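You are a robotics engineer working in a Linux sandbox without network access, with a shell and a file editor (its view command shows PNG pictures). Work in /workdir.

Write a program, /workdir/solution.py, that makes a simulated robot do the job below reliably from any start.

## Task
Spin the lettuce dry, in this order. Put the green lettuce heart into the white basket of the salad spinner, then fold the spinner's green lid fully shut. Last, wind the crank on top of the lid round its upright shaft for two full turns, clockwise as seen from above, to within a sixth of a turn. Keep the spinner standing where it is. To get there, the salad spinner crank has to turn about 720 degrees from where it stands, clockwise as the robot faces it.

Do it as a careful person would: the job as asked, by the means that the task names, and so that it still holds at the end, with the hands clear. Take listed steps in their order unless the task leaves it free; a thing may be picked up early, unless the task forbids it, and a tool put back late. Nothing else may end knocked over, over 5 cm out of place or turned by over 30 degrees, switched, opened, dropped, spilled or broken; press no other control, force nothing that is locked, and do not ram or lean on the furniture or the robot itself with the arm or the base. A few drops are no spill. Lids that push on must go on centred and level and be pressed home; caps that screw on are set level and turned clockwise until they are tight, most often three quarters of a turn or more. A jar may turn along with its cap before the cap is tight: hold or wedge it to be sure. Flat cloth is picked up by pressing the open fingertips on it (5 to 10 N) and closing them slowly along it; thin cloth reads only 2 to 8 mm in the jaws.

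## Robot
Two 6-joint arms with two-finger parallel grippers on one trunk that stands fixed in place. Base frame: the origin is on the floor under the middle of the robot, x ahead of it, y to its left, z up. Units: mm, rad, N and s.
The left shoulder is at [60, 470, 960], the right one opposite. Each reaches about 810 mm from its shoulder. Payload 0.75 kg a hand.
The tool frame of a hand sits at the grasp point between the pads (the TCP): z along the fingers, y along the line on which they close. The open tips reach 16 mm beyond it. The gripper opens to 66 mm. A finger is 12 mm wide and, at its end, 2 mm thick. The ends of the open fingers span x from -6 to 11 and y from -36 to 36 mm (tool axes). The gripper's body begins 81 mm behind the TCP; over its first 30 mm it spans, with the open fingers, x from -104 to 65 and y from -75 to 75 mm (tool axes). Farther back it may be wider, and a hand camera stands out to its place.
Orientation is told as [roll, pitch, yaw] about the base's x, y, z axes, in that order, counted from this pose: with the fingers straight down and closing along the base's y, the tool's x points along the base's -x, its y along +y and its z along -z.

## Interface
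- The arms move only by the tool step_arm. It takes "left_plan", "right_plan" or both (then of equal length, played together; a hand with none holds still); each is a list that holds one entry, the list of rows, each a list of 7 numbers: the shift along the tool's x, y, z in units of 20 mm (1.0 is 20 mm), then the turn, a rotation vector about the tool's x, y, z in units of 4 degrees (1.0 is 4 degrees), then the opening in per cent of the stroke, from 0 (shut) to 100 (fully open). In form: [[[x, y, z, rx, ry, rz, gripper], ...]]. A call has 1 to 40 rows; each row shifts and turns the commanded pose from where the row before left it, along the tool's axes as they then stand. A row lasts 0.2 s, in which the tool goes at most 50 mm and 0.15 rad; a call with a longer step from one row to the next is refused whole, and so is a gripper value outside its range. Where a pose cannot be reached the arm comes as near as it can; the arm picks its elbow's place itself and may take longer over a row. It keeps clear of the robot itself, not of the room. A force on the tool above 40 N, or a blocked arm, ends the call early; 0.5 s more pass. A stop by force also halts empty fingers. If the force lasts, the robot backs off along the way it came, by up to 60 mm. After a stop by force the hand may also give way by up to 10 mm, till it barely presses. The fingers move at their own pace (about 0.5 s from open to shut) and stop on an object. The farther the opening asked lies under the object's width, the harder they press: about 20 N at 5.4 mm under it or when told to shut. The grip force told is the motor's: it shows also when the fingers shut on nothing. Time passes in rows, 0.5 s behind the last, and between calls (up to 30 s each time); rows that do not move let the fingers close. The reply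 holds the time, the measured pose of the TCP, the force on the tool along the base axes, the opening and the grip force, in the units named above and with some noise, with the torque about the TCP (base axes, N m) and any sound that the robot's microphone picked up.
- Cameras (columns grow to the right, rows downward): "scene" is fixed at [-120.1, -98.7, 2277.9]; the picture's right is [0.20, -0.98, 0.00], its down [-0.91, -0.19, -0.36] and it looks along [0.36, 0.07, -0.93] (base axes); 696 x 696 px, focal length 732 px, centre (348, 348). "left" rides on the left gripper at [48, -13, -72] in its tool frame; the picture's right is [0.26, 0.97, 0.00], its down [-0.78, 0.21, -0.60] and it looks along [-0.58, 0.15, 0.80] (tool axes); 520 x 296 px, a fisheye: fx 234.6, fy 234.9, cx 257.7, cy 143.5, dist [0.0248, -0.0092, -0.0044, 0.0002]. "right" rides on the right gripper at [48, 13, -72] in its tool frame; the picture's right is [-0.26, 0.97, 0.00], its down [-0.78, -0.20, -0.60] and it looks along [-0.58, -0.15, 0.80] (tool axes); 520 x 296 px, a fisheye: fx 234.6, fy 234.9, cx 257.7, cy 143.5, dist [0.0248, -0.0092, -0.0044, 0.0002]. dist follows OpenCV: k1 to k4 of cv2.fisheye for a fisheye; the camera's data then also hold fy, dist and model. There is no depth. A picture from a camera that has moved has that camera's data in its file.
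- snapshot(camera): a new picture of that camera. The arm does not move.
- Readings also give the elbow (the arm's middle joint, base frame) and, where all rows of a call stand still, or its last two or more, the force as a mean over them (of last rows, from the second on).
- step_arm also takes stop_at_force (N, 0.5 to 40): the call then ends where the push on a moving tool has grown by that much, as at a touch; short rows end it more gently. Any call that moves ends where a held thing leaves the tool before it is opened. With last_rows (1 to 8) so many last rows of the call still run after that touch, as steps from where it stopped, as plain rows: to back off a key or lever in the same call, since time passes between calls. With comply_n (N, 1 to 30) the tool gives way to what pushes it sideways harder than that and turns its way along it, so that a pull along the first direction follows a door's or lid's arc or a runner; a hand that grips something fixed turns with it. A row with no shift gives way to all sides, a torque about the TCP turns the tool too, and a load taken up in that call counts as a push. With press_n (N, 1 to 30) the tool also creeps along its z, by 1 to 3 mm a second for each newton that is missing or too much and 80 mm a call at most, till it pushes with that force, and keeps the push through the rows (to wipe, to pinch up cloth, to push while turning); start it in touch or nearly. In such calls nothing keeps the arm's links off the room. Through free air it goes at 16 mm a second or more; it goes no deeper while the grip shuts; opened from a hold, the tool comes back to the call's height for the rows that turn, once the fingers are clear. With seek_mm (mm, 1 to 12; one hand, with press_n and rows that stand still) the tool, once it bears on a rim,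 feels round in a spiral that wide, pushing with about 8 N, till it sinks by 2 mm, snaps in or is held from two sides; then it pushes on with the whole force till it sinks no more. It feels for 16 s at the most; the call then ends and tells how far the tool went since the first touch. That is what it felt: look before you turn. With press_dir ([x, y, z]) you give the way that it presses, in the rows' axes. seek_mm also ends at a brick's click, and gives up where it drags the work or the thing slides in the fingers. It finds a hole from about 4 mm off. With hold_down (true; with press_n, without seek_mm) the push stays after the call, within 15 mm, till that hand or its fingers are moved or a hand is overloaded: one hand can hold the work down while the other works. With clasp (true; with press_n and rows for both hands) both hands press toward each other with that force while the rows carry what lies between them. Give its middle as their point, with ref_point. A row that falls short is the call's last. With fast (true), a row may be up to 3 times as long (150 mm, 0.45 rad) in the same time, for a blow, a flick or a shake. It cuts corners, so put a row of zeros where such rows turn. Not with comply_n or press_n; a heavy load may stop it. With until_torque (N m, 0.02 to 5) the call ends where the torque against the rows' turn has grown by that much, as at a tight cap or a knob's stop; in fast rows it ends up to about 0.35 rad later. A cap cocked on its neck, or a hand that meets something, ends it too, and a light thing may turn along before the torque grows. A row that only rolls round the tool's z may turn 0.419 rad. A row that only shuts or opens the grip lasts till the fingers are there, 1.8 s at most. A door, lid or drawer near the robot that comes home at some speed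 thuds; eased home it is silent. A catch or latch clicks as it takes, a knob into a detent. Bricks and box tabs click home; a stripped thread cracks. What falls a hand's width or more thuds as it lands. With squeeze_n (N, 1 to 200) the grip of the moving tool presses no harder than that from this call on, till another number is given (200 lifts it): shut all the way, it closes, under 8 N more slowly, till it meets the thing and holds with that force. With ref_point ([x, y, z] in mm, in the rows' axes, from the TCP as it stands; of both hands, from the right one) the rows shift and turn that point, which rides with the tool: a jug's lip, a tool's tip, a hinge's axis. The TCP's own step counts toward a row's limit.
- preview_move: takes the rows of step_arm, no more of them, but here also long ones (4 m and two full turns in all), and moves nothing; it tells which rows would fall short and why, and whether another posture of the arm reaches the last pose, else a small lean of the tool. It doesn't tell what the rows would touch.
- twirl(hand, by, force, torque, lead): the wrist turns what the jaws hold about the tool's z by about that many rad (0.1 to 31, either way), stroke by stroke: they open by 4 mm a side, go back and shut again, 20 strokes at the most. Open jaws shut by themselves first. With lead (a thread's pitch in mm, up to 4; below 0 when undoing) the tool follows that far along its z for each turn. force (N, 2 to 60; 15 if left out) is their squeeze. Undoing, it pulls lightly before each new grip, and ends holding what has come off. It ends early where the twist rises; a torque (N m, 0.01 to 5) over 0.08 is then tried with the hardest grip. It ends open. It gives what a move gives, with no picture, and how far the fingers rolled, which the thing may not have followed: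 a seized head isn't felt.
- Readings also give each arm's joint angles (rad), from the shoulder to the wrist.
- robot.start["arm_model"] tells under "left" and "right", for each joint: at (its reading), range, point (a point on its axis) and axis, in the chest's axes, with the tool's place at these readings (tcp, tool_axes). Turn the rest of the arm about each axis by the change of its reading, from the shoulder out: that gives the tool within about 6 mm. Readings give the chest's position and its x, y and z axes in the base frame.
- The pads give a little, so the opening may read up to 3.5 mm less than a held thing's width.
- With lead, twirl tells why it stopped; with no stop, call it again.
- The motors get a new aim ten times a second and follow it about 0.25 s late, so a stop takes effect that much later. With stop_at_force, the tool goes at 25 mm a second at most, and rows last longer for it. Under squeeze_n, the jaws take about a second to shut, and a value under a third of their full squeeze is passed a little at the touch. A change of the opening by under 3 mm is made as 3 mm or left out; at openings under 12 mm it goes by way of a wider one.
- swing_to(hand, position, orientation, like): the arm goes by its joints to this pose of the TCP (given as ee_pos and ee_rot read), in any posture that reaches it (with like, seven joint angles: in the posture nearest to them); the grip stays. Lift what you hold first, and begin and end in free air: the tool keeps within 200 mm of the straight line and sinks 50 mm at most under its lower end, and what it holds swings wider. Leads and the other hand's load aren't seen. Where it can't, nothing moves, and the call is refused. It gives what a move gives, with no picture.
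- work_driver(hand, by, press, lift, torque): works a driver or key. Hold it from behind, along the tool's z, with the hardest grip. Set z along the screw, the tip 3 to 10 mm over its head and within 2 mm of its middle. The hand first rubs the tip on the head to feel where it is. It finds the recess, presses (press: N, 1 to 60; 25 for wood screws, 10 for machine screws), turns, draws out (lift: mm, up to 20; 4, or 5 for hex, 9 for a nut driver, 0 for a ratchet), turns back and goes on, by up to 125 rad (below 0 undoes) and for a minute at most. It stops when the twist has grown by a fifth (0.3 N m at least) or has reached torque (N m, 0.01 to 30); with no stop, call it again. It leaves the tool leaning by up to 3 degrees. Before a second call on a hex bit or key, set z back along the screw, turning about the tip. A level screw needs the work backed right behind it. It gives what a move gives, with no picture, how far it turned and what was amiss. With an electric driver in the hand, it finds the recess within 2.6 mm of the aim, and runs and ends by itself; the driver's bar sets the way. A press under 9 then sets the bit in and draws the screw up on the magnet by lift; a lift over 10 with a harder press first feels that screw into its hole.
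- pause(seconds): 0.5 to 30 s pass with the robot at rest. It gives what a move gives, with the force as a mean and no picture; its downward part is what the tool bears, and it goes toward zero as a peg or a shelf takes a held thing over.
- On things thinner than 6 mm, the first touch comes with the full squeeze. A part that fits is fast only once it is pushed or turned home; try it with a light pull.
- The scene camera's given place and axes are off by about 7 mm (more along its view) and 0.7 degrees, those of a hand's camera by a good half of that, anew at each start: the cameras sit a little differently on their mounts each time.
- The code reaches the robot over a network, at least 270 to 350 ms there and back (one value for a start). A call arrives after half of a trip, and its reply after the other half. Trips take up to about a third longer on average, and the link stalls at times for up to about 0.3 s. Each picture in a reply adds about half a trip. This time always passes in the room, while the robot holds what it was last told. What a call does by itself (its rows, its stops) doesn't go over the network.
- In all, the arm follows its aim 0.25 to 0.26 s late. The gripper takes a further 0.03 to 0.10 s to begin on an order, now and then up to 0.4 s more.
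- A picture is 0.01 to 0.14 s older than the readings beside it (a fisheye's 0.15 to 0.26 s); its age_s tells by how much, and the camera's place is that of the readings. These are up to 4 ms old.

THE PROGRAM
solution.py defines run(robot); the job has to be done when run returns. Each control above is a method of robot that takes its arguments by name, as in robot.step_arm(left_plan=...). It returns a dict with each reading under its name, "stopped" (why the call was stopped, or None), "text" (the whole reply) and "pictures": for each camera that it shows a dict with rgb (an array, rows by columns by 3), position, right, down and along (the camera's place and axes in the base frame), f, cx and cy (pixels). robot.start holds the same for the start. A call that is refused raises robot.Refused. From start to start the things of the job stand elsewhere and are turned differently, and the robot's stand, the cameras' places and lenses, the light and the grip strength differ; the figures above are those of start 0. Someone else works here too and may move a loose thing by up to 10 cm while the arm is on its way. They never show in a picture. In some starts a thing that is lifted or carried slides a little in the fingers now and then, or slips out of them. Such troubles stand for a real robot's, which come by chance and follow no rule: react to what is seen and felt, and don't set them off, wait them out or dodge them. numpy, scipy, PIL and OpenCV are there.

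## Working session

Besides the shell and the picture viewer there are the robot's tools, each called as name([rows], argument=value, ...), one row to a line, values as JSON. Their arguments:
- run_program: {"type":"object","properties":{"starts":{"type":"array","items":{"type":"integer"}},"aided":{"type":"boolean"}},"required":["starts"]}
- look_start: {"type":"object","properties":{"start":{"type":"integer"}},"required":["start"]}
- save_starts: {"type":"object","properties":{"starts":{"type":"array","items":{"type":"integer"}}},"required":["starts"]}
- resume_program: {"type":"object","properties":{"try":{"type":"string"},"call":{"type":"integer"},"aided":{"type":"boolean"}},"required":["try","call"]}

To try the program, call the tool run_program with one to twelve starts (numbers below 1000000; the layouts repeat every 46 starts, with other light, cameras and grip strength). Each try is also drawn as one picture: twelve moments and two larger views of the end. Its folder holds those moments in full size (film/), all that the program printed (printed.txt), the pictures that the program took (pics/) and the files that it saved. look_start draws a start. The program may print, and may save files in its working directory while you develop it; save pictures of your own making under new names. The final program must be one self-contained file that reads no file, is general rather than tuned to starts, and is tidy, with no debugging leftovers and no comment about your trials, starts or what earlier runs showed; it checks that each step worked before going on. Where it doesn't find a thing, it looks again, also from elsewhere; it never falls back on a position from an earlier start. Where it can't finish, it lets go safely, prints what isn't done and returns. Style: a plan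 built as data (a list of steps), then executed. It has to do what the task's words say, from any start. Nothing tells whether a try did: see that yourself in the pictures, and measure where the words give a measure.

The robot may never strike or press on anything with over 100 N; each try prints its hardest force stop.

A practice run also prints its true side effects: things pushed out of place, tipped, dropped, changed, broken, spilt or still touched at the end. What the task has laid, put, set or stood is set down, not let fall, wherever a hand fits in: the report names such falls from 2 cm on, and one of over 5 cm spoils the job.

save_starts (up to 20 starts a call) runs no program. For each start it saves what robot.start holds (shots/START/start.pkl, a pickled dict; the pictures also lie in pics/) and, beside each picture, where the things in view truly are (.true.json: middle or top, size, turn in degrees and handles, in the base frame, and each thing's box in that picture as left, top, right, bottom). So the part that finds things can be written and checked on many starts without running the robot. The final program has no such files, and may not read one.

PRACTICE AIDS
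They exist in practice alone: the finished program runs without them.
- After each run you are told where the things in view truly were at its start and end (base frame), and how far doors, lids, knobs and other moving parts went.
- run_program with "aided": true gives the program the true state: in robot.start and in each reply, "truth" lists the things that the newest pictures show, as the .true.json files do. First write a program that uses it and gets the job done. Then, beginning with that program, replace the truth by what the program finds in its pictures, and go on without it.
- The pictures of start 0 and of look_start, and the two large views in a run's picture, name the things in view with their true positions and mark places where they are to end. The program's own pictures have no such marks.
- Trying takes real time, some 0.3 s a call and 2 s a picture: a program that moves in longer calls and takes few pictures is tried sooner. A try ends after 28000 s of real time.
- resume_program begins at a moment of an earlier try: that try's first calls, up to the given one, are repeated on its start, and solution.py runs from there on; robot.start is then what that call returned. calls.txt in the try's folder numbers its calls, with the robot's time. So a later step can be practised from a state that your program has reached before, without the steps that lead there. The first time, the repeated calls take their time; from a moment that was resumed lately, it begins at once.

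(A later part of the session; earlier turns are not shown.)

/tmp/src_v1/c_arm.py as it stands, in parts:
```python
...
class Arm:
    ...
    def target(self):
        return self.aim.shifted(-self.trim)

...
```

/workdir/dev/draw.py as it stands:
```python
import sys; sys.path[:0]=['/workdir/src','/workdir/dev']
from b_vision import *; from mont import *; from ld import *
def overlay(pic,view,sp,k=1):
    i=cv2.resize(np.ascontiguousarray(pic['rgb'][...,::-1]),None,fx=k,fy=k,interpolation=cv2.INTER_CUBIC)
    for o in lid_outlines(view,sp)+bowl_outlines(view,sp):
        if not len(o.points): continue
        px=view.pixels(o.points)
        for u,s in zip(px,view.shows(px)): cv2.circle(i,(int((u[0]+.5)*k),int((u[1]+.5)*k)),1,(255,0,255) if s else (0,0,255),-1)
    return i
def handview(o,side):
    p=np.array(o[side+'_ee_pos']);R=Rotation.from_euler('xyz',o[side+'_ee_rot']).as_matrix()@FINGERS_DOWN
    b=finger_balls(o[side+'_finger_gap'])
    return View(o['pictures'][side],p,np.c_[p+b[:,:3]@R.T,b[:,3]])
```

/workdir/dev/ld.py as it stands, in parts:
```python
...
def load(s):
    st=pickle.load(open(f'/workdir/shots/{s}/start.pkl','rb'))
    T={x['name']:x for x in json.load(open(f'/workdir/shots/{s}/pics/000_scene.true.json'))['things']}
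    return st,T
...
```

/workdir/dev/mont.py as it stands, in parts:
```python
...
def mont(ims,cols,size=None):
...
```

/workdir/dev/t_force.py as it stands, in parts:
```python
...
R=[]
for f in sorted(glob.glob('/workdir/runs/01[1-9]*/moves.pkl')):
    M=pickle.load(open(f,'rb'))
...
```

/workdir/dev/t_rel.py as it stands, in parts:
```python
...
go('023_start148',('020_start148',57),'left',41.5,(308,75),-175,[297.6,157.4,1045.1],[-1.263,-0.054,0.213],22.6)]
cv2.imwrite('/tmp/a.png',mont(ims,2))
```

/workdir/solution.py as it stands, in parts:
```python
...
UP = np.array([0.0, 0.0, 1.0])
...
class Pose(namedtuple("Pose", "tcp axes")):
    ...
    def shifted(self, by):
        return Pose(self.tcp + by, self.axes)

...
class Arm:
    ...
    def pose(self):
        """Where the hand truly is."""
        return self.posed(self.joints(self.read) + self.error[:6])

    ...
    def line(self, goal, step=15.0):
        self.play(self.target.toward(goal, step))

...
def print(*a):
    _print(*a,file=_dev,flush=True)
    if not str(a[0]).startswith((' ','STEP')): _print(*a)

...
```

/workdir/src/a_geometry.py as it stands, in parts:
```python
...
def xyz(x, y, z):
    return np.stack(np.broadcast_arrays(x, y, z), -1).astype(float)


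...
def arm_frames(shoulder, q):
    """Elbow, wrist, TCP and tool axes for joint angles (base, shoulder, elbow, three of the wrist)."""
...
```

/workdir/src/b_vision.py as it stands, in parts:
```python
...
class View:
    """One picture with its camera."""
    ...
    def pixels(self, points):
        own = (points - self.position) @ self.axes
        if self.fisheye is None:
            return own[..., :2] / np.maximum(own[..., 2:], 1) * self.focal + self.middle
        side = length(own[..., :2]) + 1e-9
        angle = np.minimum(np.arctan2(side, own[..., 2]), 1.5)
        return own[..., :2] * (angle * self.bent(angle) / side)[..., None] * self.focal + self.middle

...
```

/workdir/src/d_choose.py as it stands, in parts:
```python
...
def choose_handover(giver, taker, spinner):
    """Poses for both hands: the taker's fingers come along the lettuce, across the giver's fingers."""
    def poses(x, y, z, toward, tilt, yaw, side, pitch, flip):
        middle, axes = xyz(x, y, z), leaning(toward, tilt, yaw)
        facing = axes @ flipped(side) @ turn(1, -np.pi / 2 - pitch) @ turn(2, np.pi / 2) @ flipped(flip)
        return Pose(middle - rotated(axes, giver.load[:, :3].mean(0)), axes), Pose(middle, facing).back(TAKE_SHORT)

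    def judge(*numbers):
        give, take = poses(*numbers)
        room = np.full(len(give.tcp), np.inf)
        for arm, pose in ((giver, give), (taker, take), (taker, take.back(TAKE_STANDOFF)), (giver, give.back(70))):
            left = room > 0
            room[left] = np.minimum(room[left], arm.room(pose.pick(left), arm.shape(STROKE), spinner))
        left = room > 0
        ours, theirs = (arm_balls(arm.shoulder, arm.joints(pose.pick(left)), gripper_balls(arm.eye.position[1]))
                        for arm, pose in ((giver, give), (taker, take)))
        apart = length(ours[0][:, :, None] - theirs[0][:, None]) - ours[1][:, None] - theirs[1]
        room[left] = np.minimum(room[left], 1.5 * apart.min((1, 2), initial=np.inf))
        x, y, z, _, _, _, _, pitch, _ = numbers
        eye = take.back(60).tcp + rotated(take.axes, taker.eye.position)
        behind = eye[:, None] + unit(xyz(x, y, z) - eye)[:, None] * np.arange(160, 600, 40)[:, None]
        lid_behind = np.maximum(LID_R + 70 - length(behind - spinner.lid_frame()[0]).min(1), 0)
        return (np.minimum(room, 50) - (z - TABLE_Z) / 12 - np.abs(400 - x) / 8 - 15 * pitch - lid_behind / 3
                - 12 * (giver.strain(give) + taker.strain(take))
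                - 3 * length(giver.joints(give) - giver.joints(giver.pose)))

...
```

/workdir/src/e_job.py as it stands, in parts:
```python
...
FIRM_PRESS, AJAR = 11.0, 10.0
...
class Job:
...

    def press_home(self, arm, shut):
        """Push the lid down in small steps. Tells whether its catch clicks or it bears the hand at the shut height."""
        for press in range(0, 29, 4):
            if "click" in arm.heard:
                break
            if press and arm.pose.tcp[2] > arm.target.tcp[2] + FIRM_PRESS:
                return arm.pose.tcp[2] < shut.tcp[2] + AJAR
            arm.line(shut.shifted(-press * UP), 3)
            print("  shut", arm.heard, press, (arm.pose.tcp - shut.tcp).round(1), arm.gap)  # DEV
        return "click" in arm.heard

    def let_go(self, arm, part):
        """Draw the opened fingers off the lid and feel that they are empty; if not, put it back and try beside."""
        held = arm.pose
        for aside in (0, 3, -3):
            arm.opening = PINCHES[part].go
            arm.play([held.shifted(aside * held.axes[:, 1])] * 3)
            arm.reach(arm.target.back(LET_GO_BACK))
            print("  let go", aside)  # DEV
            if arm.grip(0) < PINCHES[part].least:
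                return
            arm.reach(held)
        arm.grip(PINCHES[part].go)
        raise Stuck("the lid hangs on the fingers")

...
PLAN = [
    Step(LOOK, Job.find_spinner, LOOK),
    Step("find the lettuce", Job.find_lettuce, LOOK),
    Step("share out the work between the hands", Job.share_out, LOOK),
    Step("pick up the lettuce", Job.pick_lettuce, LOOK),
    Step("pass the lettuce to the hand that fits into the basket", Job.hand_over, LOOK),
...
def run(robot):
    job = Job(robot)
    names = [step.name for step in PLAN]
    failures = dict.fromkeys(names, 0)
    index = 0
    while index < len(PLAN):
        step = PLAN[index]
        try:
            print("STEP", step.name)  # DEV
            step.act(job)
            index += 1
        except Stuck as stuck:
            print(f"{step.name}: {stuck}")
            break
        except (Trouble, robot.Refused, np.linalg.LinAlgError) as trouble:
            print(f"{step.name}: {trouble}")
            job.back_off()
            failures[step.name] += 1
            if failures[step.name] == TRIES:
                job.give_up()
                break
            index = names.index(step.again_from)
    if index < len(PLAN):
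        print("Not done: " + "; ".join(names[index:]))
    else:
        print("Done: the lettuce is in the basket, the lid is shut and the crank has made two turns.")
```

```bash
cd /workdir && python3 - <<'E'
p='src/e_job.py'; s=open(p).read()
a=s[s.index("    def press_home"):s.index("    def let_go")]
b='''    def press_home(self, arm, shut):
        """Push the lid down in small steps. Tells whether its catch clicks or the hand gets down to the shut height."""
        for press in range(0, 25, 4):
            if "click" in arm.heard or (press and arm.pose.tcp[2] > arm.target.tcp[2] + FIRM_PRESS):
                break
            arm.line(shut.shifted(-press * UP), 3)
            print("  shut", arm.heard, press, (arm.pose.tcp - shut.tcp).round(1), arm.gap)  # DEV
        return "click" in arm.heard or arm.pose.tcp[2] < shut.tcp[2] + AJAR

'''
open(p,'w').write(s.replace(a,b))
E
for s in 298 208 207 235; do echo "== $s"; sed -n '/STEP fold/,/STEP wind/p' runs/028_start$s/dev.txt | grep -v "^STEP\|seen" | cut -c1-110 | tr -s ' ' | tr '\n' ';'; echo; done
python3 - <<'E'
import glob,pickle,numpy as np
for f in sorted(glob.glob('/workdir/runs/02[678]*/log.pkl')):
    P={}
    for d in pickle.load(open(f,'rb')):
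        if any(len(l) for l in d.get('load',{}).values()): break
        for t in d.get('truth') or []: P.setdefault((t['name'],round(t['centre'][2]/3)),[]).append(t['centre'][:2])
    mv={k:np.ptp(np.array(v),axis=0).max() for k,v in P.items() if k[0] in('lettuce heart','salad spinner','lemon')}
    if max(mv.values())>3: print(f,mv)
E
python3 dev/build.py && python3 dev/unused.py; awk 'length>120' solution.py; grep -n "DEV\|truth\|open(" solution.py; wc -l solution.py
```

```text
== 298
 lid left handle 21; pinch 8.7 [ 0.6 0.3 -0.7]; let go 0;fold the lid shut: test abort; lid left handle 19; lid 80.1 0.1 [358.0, 44.0, 806.0] -79.0 0; lid 80.1 0.1 [358.0, 44.0, 806.0] -79.0 0; pinch 6.5 [ 0.7 0.2 -3.8]; fold 68.0 [-1.3 -1.7 -3.1] 14.4; fold 53.0 [ 0.1 -1.2 -2. ] 14.4; fold 38.0 [-1.5 -0. 0.1] 14.4; fold 26.0 [ 0.1 0.1 -1.4] 14.4; fold 14.0 [ 0.2 0.3 -2.2] 14.4; fold 4.0 [ 0.3 1.4 -4. ] 14.8; ! 68 ['heard: click']; shut click 0 [ 1.8 -0.1 3.1] 14.8; let go 0;
== 208
 lid left crank 33; crank 0.0 0.99; wound 0.0 0.99; pinch 21.4 [ 1. 0.8 -0.6]; let go 0;fold the lid shut: test abort; lid left crank 33; lid 80.9 2.5 [470.0, 116.0, 806.0] 75.0 0; lid 80.9 2.5 [470.0, 116.0, 806.0] 75.0 0; lid 80.9 2.5 [470.0, 116.0, 806.0] 75.0 0; crank 2.0 0.98; wound 2.0 0.98; pinch 21.1 [ 1.2 -0.3 1.2]; fold 68.0 [ 0.4 0.3 -1.4] 20.9; fold 53.0 [-0.8 1. -1.7] 20.8; fold 38.0 [ 0.1 0.7 -2.3] 20.7; fold 26.0 [ 0. 1. -2.9] 20.7; fold 14.0 [-1.1 1.5 -1.7] 20.7; fold 4.0 [ 0.1 1.1 -3.4] 20.5; ! 84 ['heard: click']; shut click 0 [-0. 1.3 -2.7] 20.7; let go 0;
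== 207
 lid left crank 32; crank 0.0 1.0; wound 0.0 1.0; pinch 23.4 [-0.7 -0.4 0.4]; ! 46 ['heard: click']; let go 0;fold the lid shut: test abort;
== 235
 lid right handle 23; pinch 7.1 [ 2.3 2.9 -3.8]; ! 44 ['heard: click']; let go 0;fold the lid shut: test abort;
unused def run
unused attr wood
unused attr white
['                print(f"backing off: {trouble}")', '            print(f"giving up: {trouble}")', '            print(f"{step.name}: {stuck}")', '            print(f"{step.name}: {trouble}")', '        print("Not done: " + "; ".join(names[index:]))', '        print("Done: the lettuce is in the basket, the lid is shut and the crank has made two turns.")']
0
1586 solution.py
```

```bash
cd /workdir && cat > dev/t_edge.py <<'E'
import sys,glob,pickle; sys.path[:0]=['/workdir/src','/workdir/dev']
from draw import *; from e_job import *
ims=[]
for run in sys.argv[1:]:
    log=pickle.load(open(run+'/log.pkl','rb')); M=pickle.load(open(run+'/moves.pkl','rb'))
    p=log[0]['pictures']['scene']; v=View(p)
    xs,ys=np.meshgrid(np.arange(800,100,-2.),np.arange(600,-600,-2.),indexing='ij')
    u=v.pixels(xyz(xs,ys,750)).astype(np.float32)
    im=cv2.remap(np.ascontiguousarray(p['rgb'][...,::-1]),u[...,0],u[...,1],cv2.INTER_LINEAR); im=np.clip(im*1.6,0,255).astype(np.uint8)
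    for m in M:
        if m['load']:
            t=arm_frames(np.array([60,470*(1 if m['side']=='left' else -1),960.]),m['cmd'])[2]
            cv2.polylines(im,[np.c_[(600-t[:,1])/2,(800-t[:,0])/2].astype(np.int32)],False,(0,255,255),1)
    for x in (200,300,400,500): cv2.putText(im,str(x),(0,(800-x)//2),0,.4,(0,0,255),1); cv2.line(im,(0,(800-x)//2),(40,(800-x)//2),(0,0,255))
    cv2.putText(im,run[-8:],(250,15),0,.5,(0,0,255),1); ims.append(im)
cv2.imwrite('/tmp/a.png',mont(ims,3))
E
python3 dev/t_edge.py runs/027_start{215,187,242,194,198,257,205} runs/028_start{185,191,188,208} runs/026_start201
```

```text
(no output)
```

View /tmp/a.png

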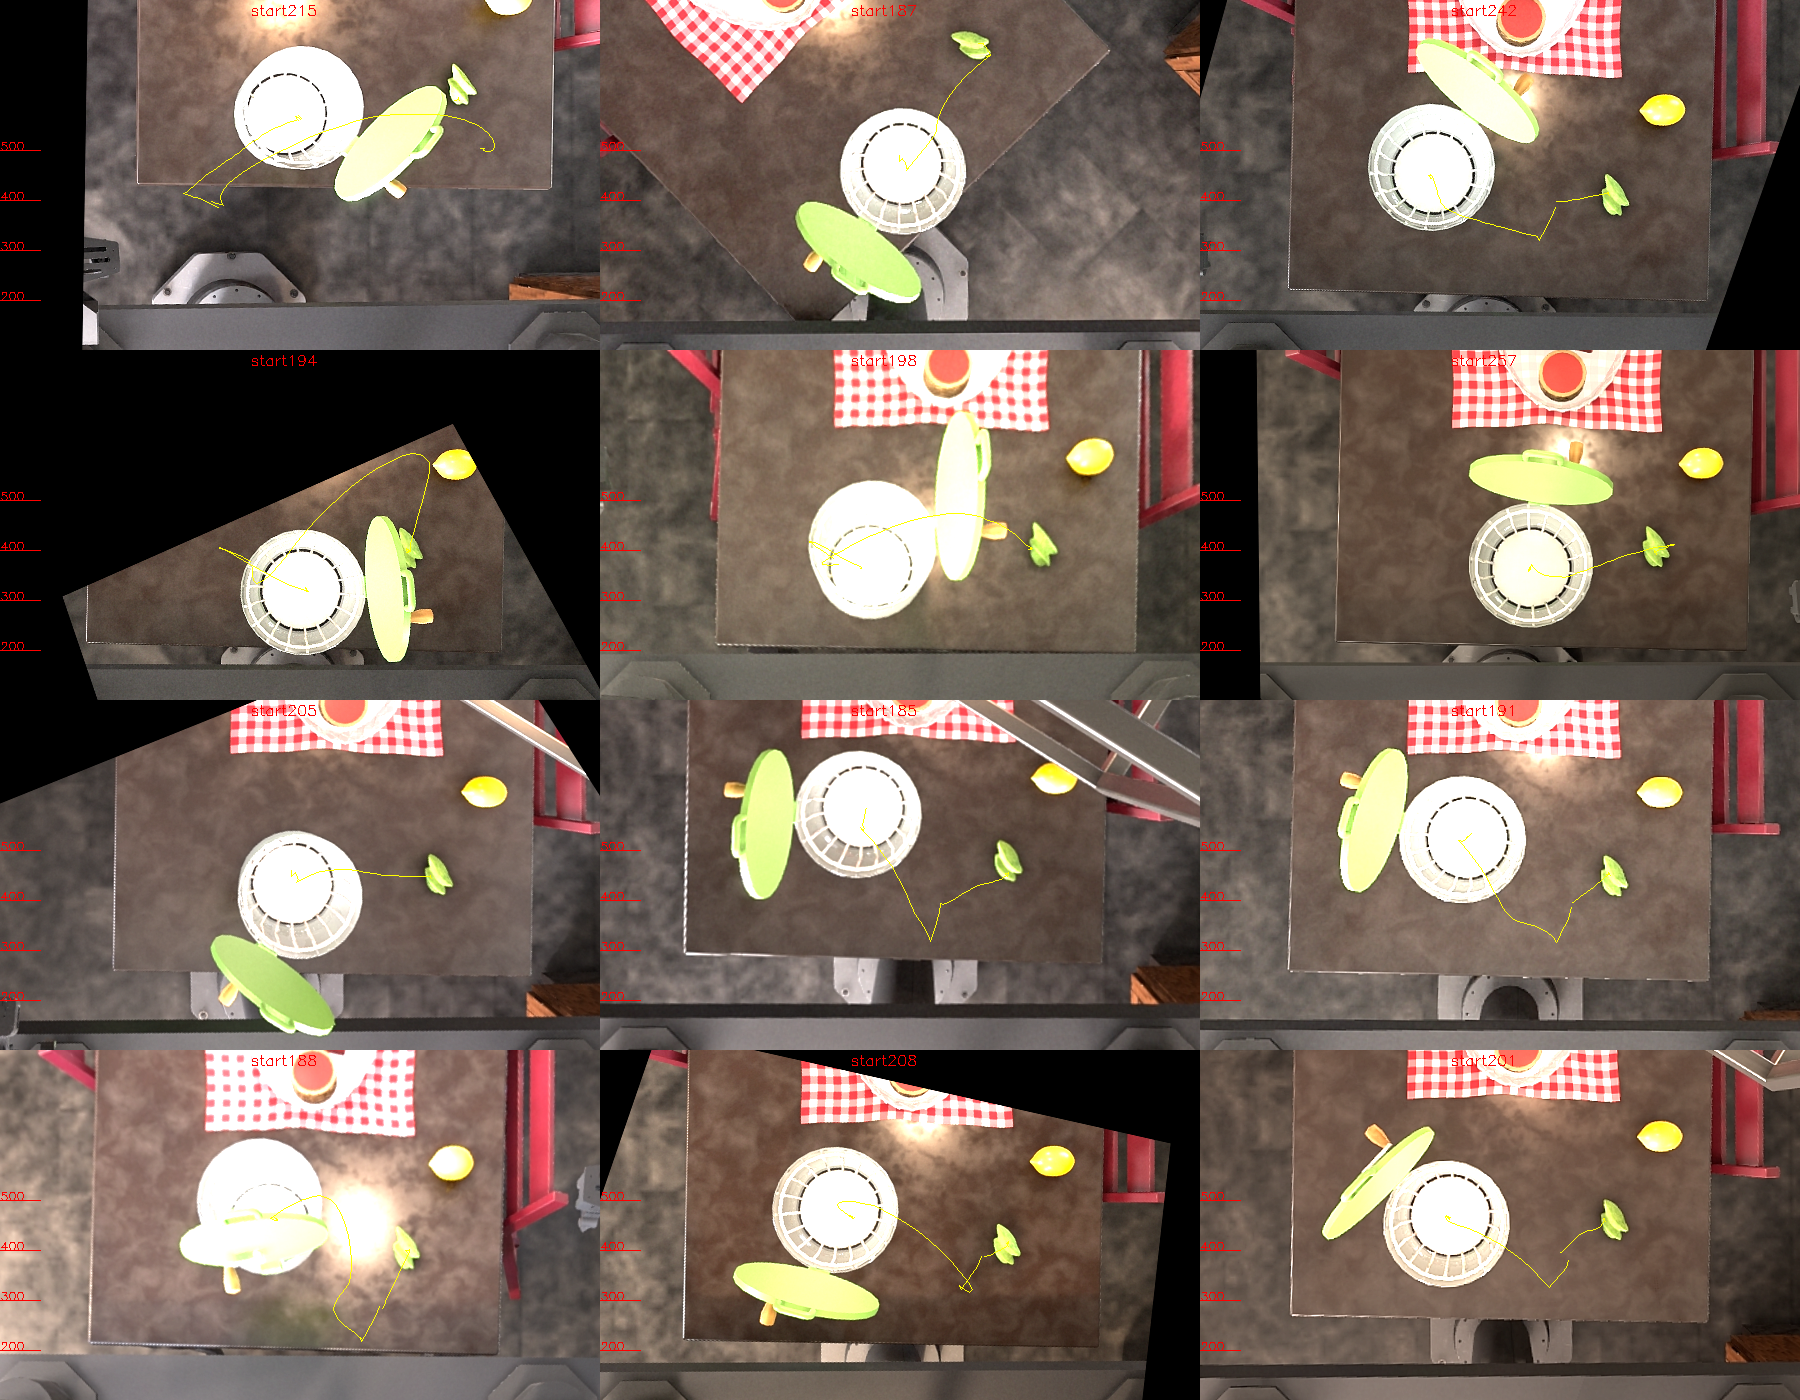

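```bash
cd /workdir && python3 - <<'E'
def sub(p,pairs):
    s=open(p).read()
    for a,b in pairs:
        assert s.count(a)==1,(p,a,s.count(a)); s=s.replace(a,b)
    open(p,'w').write(s)
sub('src/d_choose.py',[
('''    """Poses for both hands: the taker's fingers come along the lettuce, across the giver's fingers."""
''','''    """Poses for both hands over the table: the taker's fingers come along the lettuce, across the giver's."""
    ahead = max(400, spinner.at[0] - 50)

'''),
("np.abs(400 - x) / 8","np.abs(ahead - x) / 8")])
sub('src/e_job.py',[
("""    index = 0
    while index < len(PLAN):
        step = PLAN[index]
""","""    index = reached = 0
    while index < len(PLAN):
        step, reached = PLAN[index], max(index, reached)
"""),
("""join(names[index:]))""","""join(names[reached:]))""")])
s=open('dev/faults.py').read()
s=s[:s.index('_KEYS=[')]+"_KEYS=[(369,73,-135,6),(553,29,142,-1),(531,71,-15,-1),(561,69,-2,-1),(478,114,75,-1),(438,55,87,-1),(392,105,75,-1),(426,106,-144,-1)]\n"
open('dev/faults.py','w').write(s)
E
python3 dev/build.py dev && cat dev/faults.py >> solution.py && python3 -c "import solution" && rm -f moves.txt dev.txt
```

```text
(no output)
```

run_program(starts=[261,237,231,276,213,197,212,200,219,216], aided=true)

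```text
start 261: the program ran to its end; ended at 366 s after 152 calls; force stops 0; side effects: none; picture: runs/029_start261/film.png
truly, at the start (base frame, mm): lettuce heart middle [604.0, -315.0, 766.0]; salad spinner middle [548.0, 23.0, 806.0], turned 142.0 degrees; salad spinner lid middle [473.0, -75.0, 1001.0], turned to 95.0 degrees (shut 0.0, open 95.0); salad spinner crank middle [417.0, -85.0, 996.0], turned to 0.0 degrees (shut 0.0, open 360.0)
truly, at the end (base frame, mm): salad spinner middle [546.0, 22.0, 806.0], turned 140.0 degrees; salad spinner lid middle [552.0, 29.0, 870.0], turned to -0.0 degrees (shut 0.0, open 95.0); salad spinner crank middle [519.0, 48.0, 912.0], turned to -712.2 degrees (shut 0.0, open 360.0)
truly, parts that move: salad spinner lid turns from 0 (shut) to 95 (open) degrees: 95 at the start, -0 to 95 on the way, -0 at the end; salad spinner crank turns from 0 (shut) to 360 (open) degrees: 0 at the start, -712.2 to 4.7 on the way, -712.2 at the end; salad spinner basket turns from 0 (shut) to 360 (open) degrees: 0.1 at the start, -2136.6 to 14.1 on the way, -2136.6 at the end
Done: the lettuce is in the basket, the lid is shut and the crank has made two turns.

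start 237: the program ran to its end; ended at 320 s after 147 calls; force stops 0; side effects: none; picture: runs/029_start237/film.png
truly, at the start (base frame, mm): lettuce heart middle [454.0, -215.0, 766.0]; salad spinner middle [533.0, 79.0, 806.0], turned -15.0 degrees; salad spinner lid middle [566.0, 198.0, 1001.0], turned to 95.0 degrees (shut 0.0, open 95.0); salad spinner crank middle [613.0, 228.0, 996.0], turned to 0.0 degrees (shut 0.0, open 360.0)
truly, at the end (base frame, mm): lettuce heart middle [593.0, 63.0, 775.0]; salad spinner middle [533.0, 79.0, 806.0], turned -16.0 degrees; salad spinner lid middle [531.0, 69.0, 870.0], turned to -0.0 degrees (shut 0.0, open 95.0); salad spinner crank middle [568.0, 60.0, 912.0], turned to -720.7 degrees (shut 0.0, open 360.0)
truly, parts that move: salad spinner lid turns from 0 (shut) to 95 (open) degrees: 95 at the start, -0 to 95 on the way, -0 at the end; salad spinner crank turns from 0 (shut) to 360 (open) degrees: 0 at the start, -720.7 to 4.3 on the way, -720.7 at the end; salad spinner basket turns from 0 (shut) to 360 (open) degrees: 0.1 at the start, -2162.1 to 12.9 on the way, -2162.1 at the end
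Done: the lettuce is in the basket, the lid is shut and the crank has made two turns.

start 231: the program ran to its end; ended at 351 s after 152 calls; force stops 1, the hardest at 40 N; side effects: none; picture: runs/029_start231/film.png
truly, at the start (base frame, mm): lettuce heart middle [454.0, -215.0, 766.0]; salad spinner middle [561.0, 77.0, 806.0], turned -2.0 degrees; salad spinner lid middle [566.0, 200.0, 1001.0], turned to 95.0 degrees (shut 0.0, open 95.0); salad spinner crank middle [606.0, 241.0, 996.0], turned to 0.0 degrees (shut 0.0, open 360.0)
truly, at the end (base frame, mm): lettuce heart middle [548.0, 62.0, 777.0]; salad spinner middle [561.0, 77.0, 806.0], turned -2.0 degrees; salad spinner lid middle [561.0, 67.0, 870.0], turned to -0.0 degrees (shut 0.0, open 95.0); salad spinner crank middle [598.0, 63.0, 912.0], turned to -726.8 degrees (shut 0.0, open 360.0)
truly, parts that move: salad spinner lid turns from 0 (shut) to 95 (open) degrees: 95 at the start, -0 to 95 on the way, -0 at the end; salad spinner crank turns from 0 (shut) to 360 (open) degrees: 0 at the start, -726.8 to 7 on the way, -726.8 at the end; salad spinner basket turns from 0 (shut) to 360 (open) degrees: 0.1 at the start, -2180.5 to 21.1 on the way, -2180.5 at the end
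Done: the lettuce is in the basket, the lid is shut and the crank has made two turns.

start 276: the program ran to its end; ended at 293 s after 135 calls; force stops 0; side effects: none; picture: runs/029_start276/film.png
truly, at the start (base frame, mm): lettuce heart middle [404.0, -215.0, 766.0]; salad spinner middle [375.0, 67.0, 806.0], turned -135.0 degrees; salad spinner lid middle [462.0, -20.0, 1001.0], turned to 95.0 degrees (shut 0.0, open 95.0); salad spinner crank middle [465.0, -76.0, 996.0], turned to 0.0 degrees (shut 0.0, open 360.0)
truly, at the end (base frame, mm): salad spinner middle [375.0, 66.0, 806.0], turned -136.0 degrees; salad spinner lid middle [369.0, 73.0, 870.0], turned to -0.0 degrees (shut 0.0, open 95.0); salad spinner crank middle [338.0, 51.0, 912.0], turned to -730.7 degrees (shut 0.0, open 360.0)
truly, parts that move: salad spinner lid turns from 0 (shut) to 95 (open) degrees: 95 at the start, -0 to 95 on the way, -0 at the end; salad spinner crank turns from 0 (shut) to 360 (open) degrees: 0 at the start, -730.7 to 1.7 on the way, -730.7 at the end; salad spinner basket turns from 0 (shut) to 360 (open) degrees: 0.1 at the start, -2192.1 to 5.2 on the way, -2192.1 at the end
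Done: the lettuce is in the basket, the lid is shut and the crank has made two turns.

start 213: the program ran to its end; ended at 336 s after 150 calls; force stops 0; side effects: none; picture: runs/029_start213/film.png
truly, at the start (base frame, mm): lettuce heart middle [354.0, -265.0, 766.0]; salad spinner middle [430.0, 55.0, 806.0], turned 87.0 degrees; salad spinner lid middle [307.0, 63.0, 1001.0], turned to 95.0 degrees (shut 0.0, open 95.0); salad spinner crank middle [267.0, 103.0, 996.0], turned to 0.0 degrees (shut 0.0, open 360.0)
truly, at the end (base frame, mm): lettuce heart middle [427.0, 71.0, 774.0]; salad spinner middle [430.0, 56.0, 806.0], turned 86.0 degrees; salad spinner lid middle [440.0, 55.0, 870.0], turned to -0.0 degrees (shut 0.0, open 95.0); salad spinner crank middle [446.0, 92.0, 912.0], turned to -728.0 degrees (shut 0.0, open 360.0)
truly, parts that move: salad spinner lid turns from 0 (shut) to 95 (open) degrees: 95 at the start, -0 to 95 on the way, -0 at the end; salad spinner crank turns from 0 (shut) to 360 (open) degrees: 0 at the start, -728 to 2.3 on the way, -728 at the end; salad spinner basket turns from 0 (shut) to 360 (open) degrees: 0.1 at the start, -2184 to 6.8 on the way, -2184 at the end
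Done: the lettuce is in the basket, the lid is shut and the crank has made two turns.

start 197: the program ran to its end; ended at 300 s after 129 calls; force stops 0; side effects: none; picture: runs/029_start197/film.png
truly, at the start (base frame, mm): lettuce heart middle [404.0, -215.0, 766.0]; salad spinner middle [384.0, 107.0, 806.0], turned 75.0 degrees; salad spinner lid middle [265.0, 140.0, 1001.0], turned to 95.0 degrees (shut 0.0, open 95.0); salad spinner crank middle [235.0, 187.0, 996.0], turned to 0.0 degrees (shut 0.0, open 360.0)
truly, at the end (base frame, mm): salad spinner middle [384.0, 107.0, 806.0], turned 74.0 degrees; salad spinner lid middle [394.0, 105.0, 870.0], turned to -0.0 degrees (shut 0.0, open 95.0); salad spinner crank middle [407.0, 140.0, 912.0], turned to -728.3 degrees (shut 0.0, open 360.0)
truly, parts that move: salad spinner lid turns from 0 (shut) to 95 (open) degrees: 95 at the start, -0 to 95 on the way, -0 at the end; salad spinner crank turns from 0 (shut) to 360 (open) degrees: 0 at the start, -728.3 to 0.1 on the way, -728.3 at the end; salad spinner basket turns from 0 (shut) to 360 (open) degrees: 0.1 at the start, -2185 to 0.2 on the way, -2185 at the end
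Done: the lettuce is in the basket, the lid is shut and the crank has made two turns.

start 212: the program ran to its end; ended at 293 s after 128 calls; force stops 0; side effects: none; picture: runs/029_start212/film.png
truly, at the start (base frame, mm): lettuce heart middle [404.0, -215.0, 766.0]; salad spinner middle [431.0, 100.0, 806.0], turned -144.0 degrees; salad spinner lid middle [503.0, -1.0, 1001.0], turned to 95.0 degrees (shut 0.0, open 95.0); salad spinner crank middle [497.0, -57.0, 996.0], turned to 0.0 degrees (shut 0.0, open 360.0)
truly, at the end (base frame, mm): lettuce heart middle [469.0, 113.0, 774.0]; salad spinner middle [430.0, 98.0, 806.0], turned -145.0 degrees; salad spinner lid middle [424.0, 106.0, 870.0], turned to -0.0 degrees (shut 0.0, open 95.0); salad spinner crank middle [390.0, 90.0, 912.0], turned to -732.9 degrees (shut 0.0, open 360.0)
truly, parts that move: salad spinner lid turns from 0 (shut) to 95 (open) degrees: 95 at the start, -0 to 95 on the way, -0 at the end; salad spinner crank turns from 0 (shut) to 360 (open) degrees: 0 at the start, -732.9 to 7.3 on the way, -732.9 at the end; salad spinner basket turns from 0 (shut) to 360 (open) degrees: 0.1 at the start, -2198.6 to 21.8 on the way, -2198.6 at the end
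Done: the lettuce is in the basket, the lid is shut and the crank has made two turns.

start 200: the program ran to its end; ended at 344 s after 148 calls; force stops 0; side effects: none; picture: runs/029_start200/film.png
truly, at the start (base frame, mm): lettuce heart middle [404.0, -215.0, 766.0]; salad spinner middle [445.0, 93.0, 806.0], turned -159.0 degrees; salad spinner lid middle [489.0, -23.0, 1001.0], turned to 95.0 degrees (shut 0.0, open 95.0); salad spinner crank middle [469.0, -76.0, 996.0], turned to 0.0 degrees (shut 0.0, open 360.0)
truly, at the end (base frame, mm): salad spinner middle [444.0, 91.0, 806.0], turned -160.0 degrees; salad spinner lid middle [441.0, 101.0, 870.0], turned to -0.0 degrees (shut 0.0, open 95.0); salad spinner crank middle [404.0, 92.0, 912.0], turned to -729.4 degrees (shut 0.0, open 360.0)
truly, parts that move: salad spinner lid turns from 0 (shut) to 95 (open) degrees: 95 at the start, -0 to 95 on the way, -0 at the end; salad spinner crank turns from 0 (shut) to 360 (open) degrees: 0 at the start, -729.4 to 5.9 on the way, -729.4 at the end; salad spinner basket turns from 0 (shut) to 360 (open) degrees: 0.1 at the start, -2188.2 to 17.6 on the way, -2188.2 at the end
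Done: the lettuce is in the basket, the lid is shut and the crank has made two turns.

start 219: the program ran to its end; ended at 302 s after 129 calls; force stops 0; side effects: none; picture: runs/029_start219/film.png
truly, at the start (base frame, mm): lettuce heart middle [354.0, -215.0, 766.0]; salad spinner middle [428.0, 62.0, 806.0], turned 75.0 degrees; salad spinner lid middle [309.0, 93.0, 1001.0], turned to 95.0 degrees (shut 0.0, open 95.0); salad spinner crank middle [278.0, 140.0, 996.0], turned to 0.0 degrees (shut 0.0, open 360.0)
truly, at the end (base frame, mm): lettuce heart middle [471.0, 64.0, 774.0]; salad spinner middle [428.0, 63.0, 806.0], turned 74.0 degrees; salad spinner lid middle [438.0, 60.0, 870.0], turned to -0.0 degrees (shut 0.0, open 95.0); salad spinner crank middle [451.0, 96.0, 912.0], turned to -727.0 degrees (shut 0.0, open 360.0)
truly, parts that move: salad spinner lid turns from 0 (shut) to 95 (open) degrees: 95 at the start, -0 to 95 on the way, -0 at the end; salad spinner crank turns from 0 (shut) to 360 (open) degrees: 0 at the start, -727 to 1.9 on the way, -727 at the end; salad spinner basket turns from 0 (shut) to 360 (open) degrees: 0.1 at the start, -2180.9 to 5.8 on the way, -2180.9 at the end
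Done: the lettuce is in the basket, the lid is shut and the crank has made two turns.

start 216: the program ran to its end; ended at 281 s after 127 calls; force stops 0; side effects: none; picture: runs/029_start216/film.png
truly, at the start (base frame, mm): lettuce heart middle [404.0, -215.0, 766.0]; salad spinner middle [384.0, 77.0, 806.0], turned 95.0 degrees; salad spinner lid middle [261.0, 66.0, 1001.0], turned to 95.0 degrees (shut 0.0, open 95.0); salad spinner crank middle [216.0, 100.0, 996.0], turned to 0.0 degrees (shut 0.0, open 360.0)
truly, at the end (base frame, mm): salad spinner middle [384.0, 77.0, 806.0], turned 95.0 degrees; salad spinner lid middle [393.0, 78.0, 870.0], turned to -0.0 degrees (shut 0.0, open 95.0); salad spinner crank middle [394.0, 116.0, 912.0], turned to -728.2 degrees (shut 0.0, open 360.0)
truly, parts that move: salad spinner lid turns from 0 (shut) to 95 (open) degrees: 95 at the start, -0 to 95 on the way, -0 at the end; salad spinner crank turns from 0 (shut) to 360 (open) degrees: 0 at the start, -728.2 to 2 on the way, -728.2 at the end; salad spinner basket turns from 0 (shut) to 360 (open) degrees: 0.1 at the start, -2184.5 to 5.9 on the way, -2184.5 at the end
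Done: the lettuce is in the basket, the lid is shut and the crank has made two turns.
```

```bash
cd /workdir && for r in runs/029_*; do echo "== $r $(grep -E "^  (room|lid|held|pinch)|^  !|^[a-z]" $r/dev.txt | cut -c1-70 | tr -s ' ' | tr '\n' ';')"; grep "e heart" $r/moves.txt | tail -1 | cut -c1-90; done; n=$(grep "stopped in" runs/029_start231/moves.txt | cut -d' ' -f1); grep -E "^($((n-3))|$((n-2))|$((n-1))|$n|$((n+1))|$((n+2))|$((n+3))) " runs/029_start231/moves.txt | cut -c1-200; python3 - <<E
import pickle,numpy as np
np.set_printoptions(legacy='1.25',suppress=True,linewidth=200,precision=2)
for m in pickle.load(open('/workdir/runs/029_start231/moves.pkl','rb')):
    if abs(m['n']-$n)<=1: print(m['n'],m['read'],m['force'])
E
python3 dev/t_edge.py runs/029_start{261,237,231,213,200,197}
```

```text
== runs/029_start197  room 14 right right; lid left crank 30; pinch 20.3 [1.7 1.2 1. ]; ! 53 ['heard: click'];
128 truth e heart [439.0, 118.0, 775.0]    | spinner [384.0, 107.0, 806.0] 74.0 0  | ner l
== runs/029_start200  room 14 right left; held [-0.2 0.3 0.1]; held [-0.7 0.4 1.1]; lid right crank 31; pinch 20.5 [ 1.1 0.1 -1.7]; ! 69 ['heard: click'];
147 truth e heart [447.0, 146.0, 775.0]    | spinner [444.0, 91.0, 806.0] -160.0 0  | ner 
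== runs/029_start212  room 16 right right; lid right crank 32; pinch 22.8 [-0.3 0.7 -0.7]; ! 46 ['heard: click'];
127 truth e heart [469.0, 113.0, 774.0]    | spinner [430.0, 98.0, 806.0] -145.0 0  | ner 
== runs/029_start213  room 11 right left; held [ 2. -0.7 1. ]; held [ 4.8 1.3 -1.5]; lid left crank 33; pinch 21.6 [ 1.6 0.9 -0.3]; ! 71 ['heard: click'];
149 truth e heart [427.0, 71.0, 774.0]    | spinner [430.0, 56.0, 806.0] 86.0 0  | ner lid
== runs/029_start216  room 19 right right; lid left crank 31; pinch 21.4 [ 0.3 -0.8 0.4]; ! 52 ['heard: click'];
126 truth e heart [412.0, 106.0, 774.0]    | spinner [384.0, 77.0, 806.0] 95.0 0  | ner li
== runs/029_start219  room 19 right right; lid left crank 32; pinch 21.4 [ 0.9 -0.5 2.3]; ! 53 ['heard: click'];
128 truth e heart [471.0, 64.0, 774.0]    | spinner [428.0, 63.0, 806.0] 74.0 0  | ner lid
== runs/029_start231  room -7 right left; held [-2.7 -0.8 -0. ]; held [-0. -0.8 1.2]; lid left crank 28; pinch 21.7 [ 0.3 -1.5 -0.8]; ! 69 ['heard: click']; ! 71 ['stopped in row 3 (left hand): the force on the tool passed it; ! 112 ['heard: click'];
151 truth e heart [548.0, 62.0, 777.0]    | spinner [561.0, 77.0, 806.0] -2.0 0  | ner lid
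== runs/029_start237  room 6 right left; held [-1.7 -3.3 2.6]; held [-0.5 -0.6 0.3]; lid left crank 31; pinch 23.2 [ 1.5 2.9 -0.2]; ! 68 ['heard: click'];
146 truth e heart [593.0, 63.0, 775.0]    | spinner [533.0, 79.0, 806.0] -16.0 0  | ner li
== runs/029_start261  room -32 right left; held [-2.4 2.8 -3.6]; held [-1.1 0.7 -0.3]; lid left crank 24; pinch 21.1 [1.7 0.3 0.1]; ! 71 ['heard: click'];
151 truth e heart [562.0, 63.0, 774.0]    | spinner [546.0, 22.0, 806.0] 140.0 0  | ner li
== runs/029_start276  room 19 right right; lid right crank 32; pinch 21.1 [-0.3 0.6 0.7]; ! 48 ['heard: click'];
134 truth e heart [408.0, 77.0, 774.0]    | spinner [375.0, 66.0, 806.0] -136.0 0  | ner l
68 t181.7 left step_arm n5 [613.6  69.9 927. ] miss [ 1.2  2.6 -4.3] F[-24.2, 24.5, -5.3] gap 20.8 []
69 t183.9 left step_arm n4 [614.2  66.4 922.8] miss [1.9 3.4 1.3] F[-26.0, 26.6, -2.3] gap 20.5 ['heard: click']
70 t185.4 left step_arm n3 [613.8  66.4 920.9] miss [-0.3 -0.  -1.9] F[-19.4, 15.5, 0.0] gap 50.4 []
71 t186.8 left step_arm n7 [598.7  65.4 926.5] miss [ 17.9  -6.3 -39.7] F[-25.3, 23.5, -4.9] gap 50.4 ['stopped in row 3 (left hand): the force on the tool passed its limit at 40 N (the readings are f
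72 t189.7 left step_arm n10 [583.1  72.1 964.9] miss [ 2.4  0.4 -1.3] F[21.7, -18.7, 0.3] gap 50.4 []
73 t191.2 left step_arm n3 [580.9  71.7 967. ] miss [ 0.1 -0.   0.8] F[17.8, -16.0, -0.9] gap 50.4 []
74 t195.4 left step_arm n2 [579.2  72.3 966.4] miss [-1.6  0.6  0.2] F[-5.2, 5.8, -8.4] gap 0.0 []
70 [-0.72  1.17  0.41  0.41  1.06 -0.72] [-19.4, 15.5, 0.0]
71 [-0.74  1.1   0.51  0.42  1.05 -0.76] [-25.3, 23.5, -4.9]
72 [-0.75  0.97  0.64  0.44  1.02 -0.79] [21.7, -18.7, 0.3]
```

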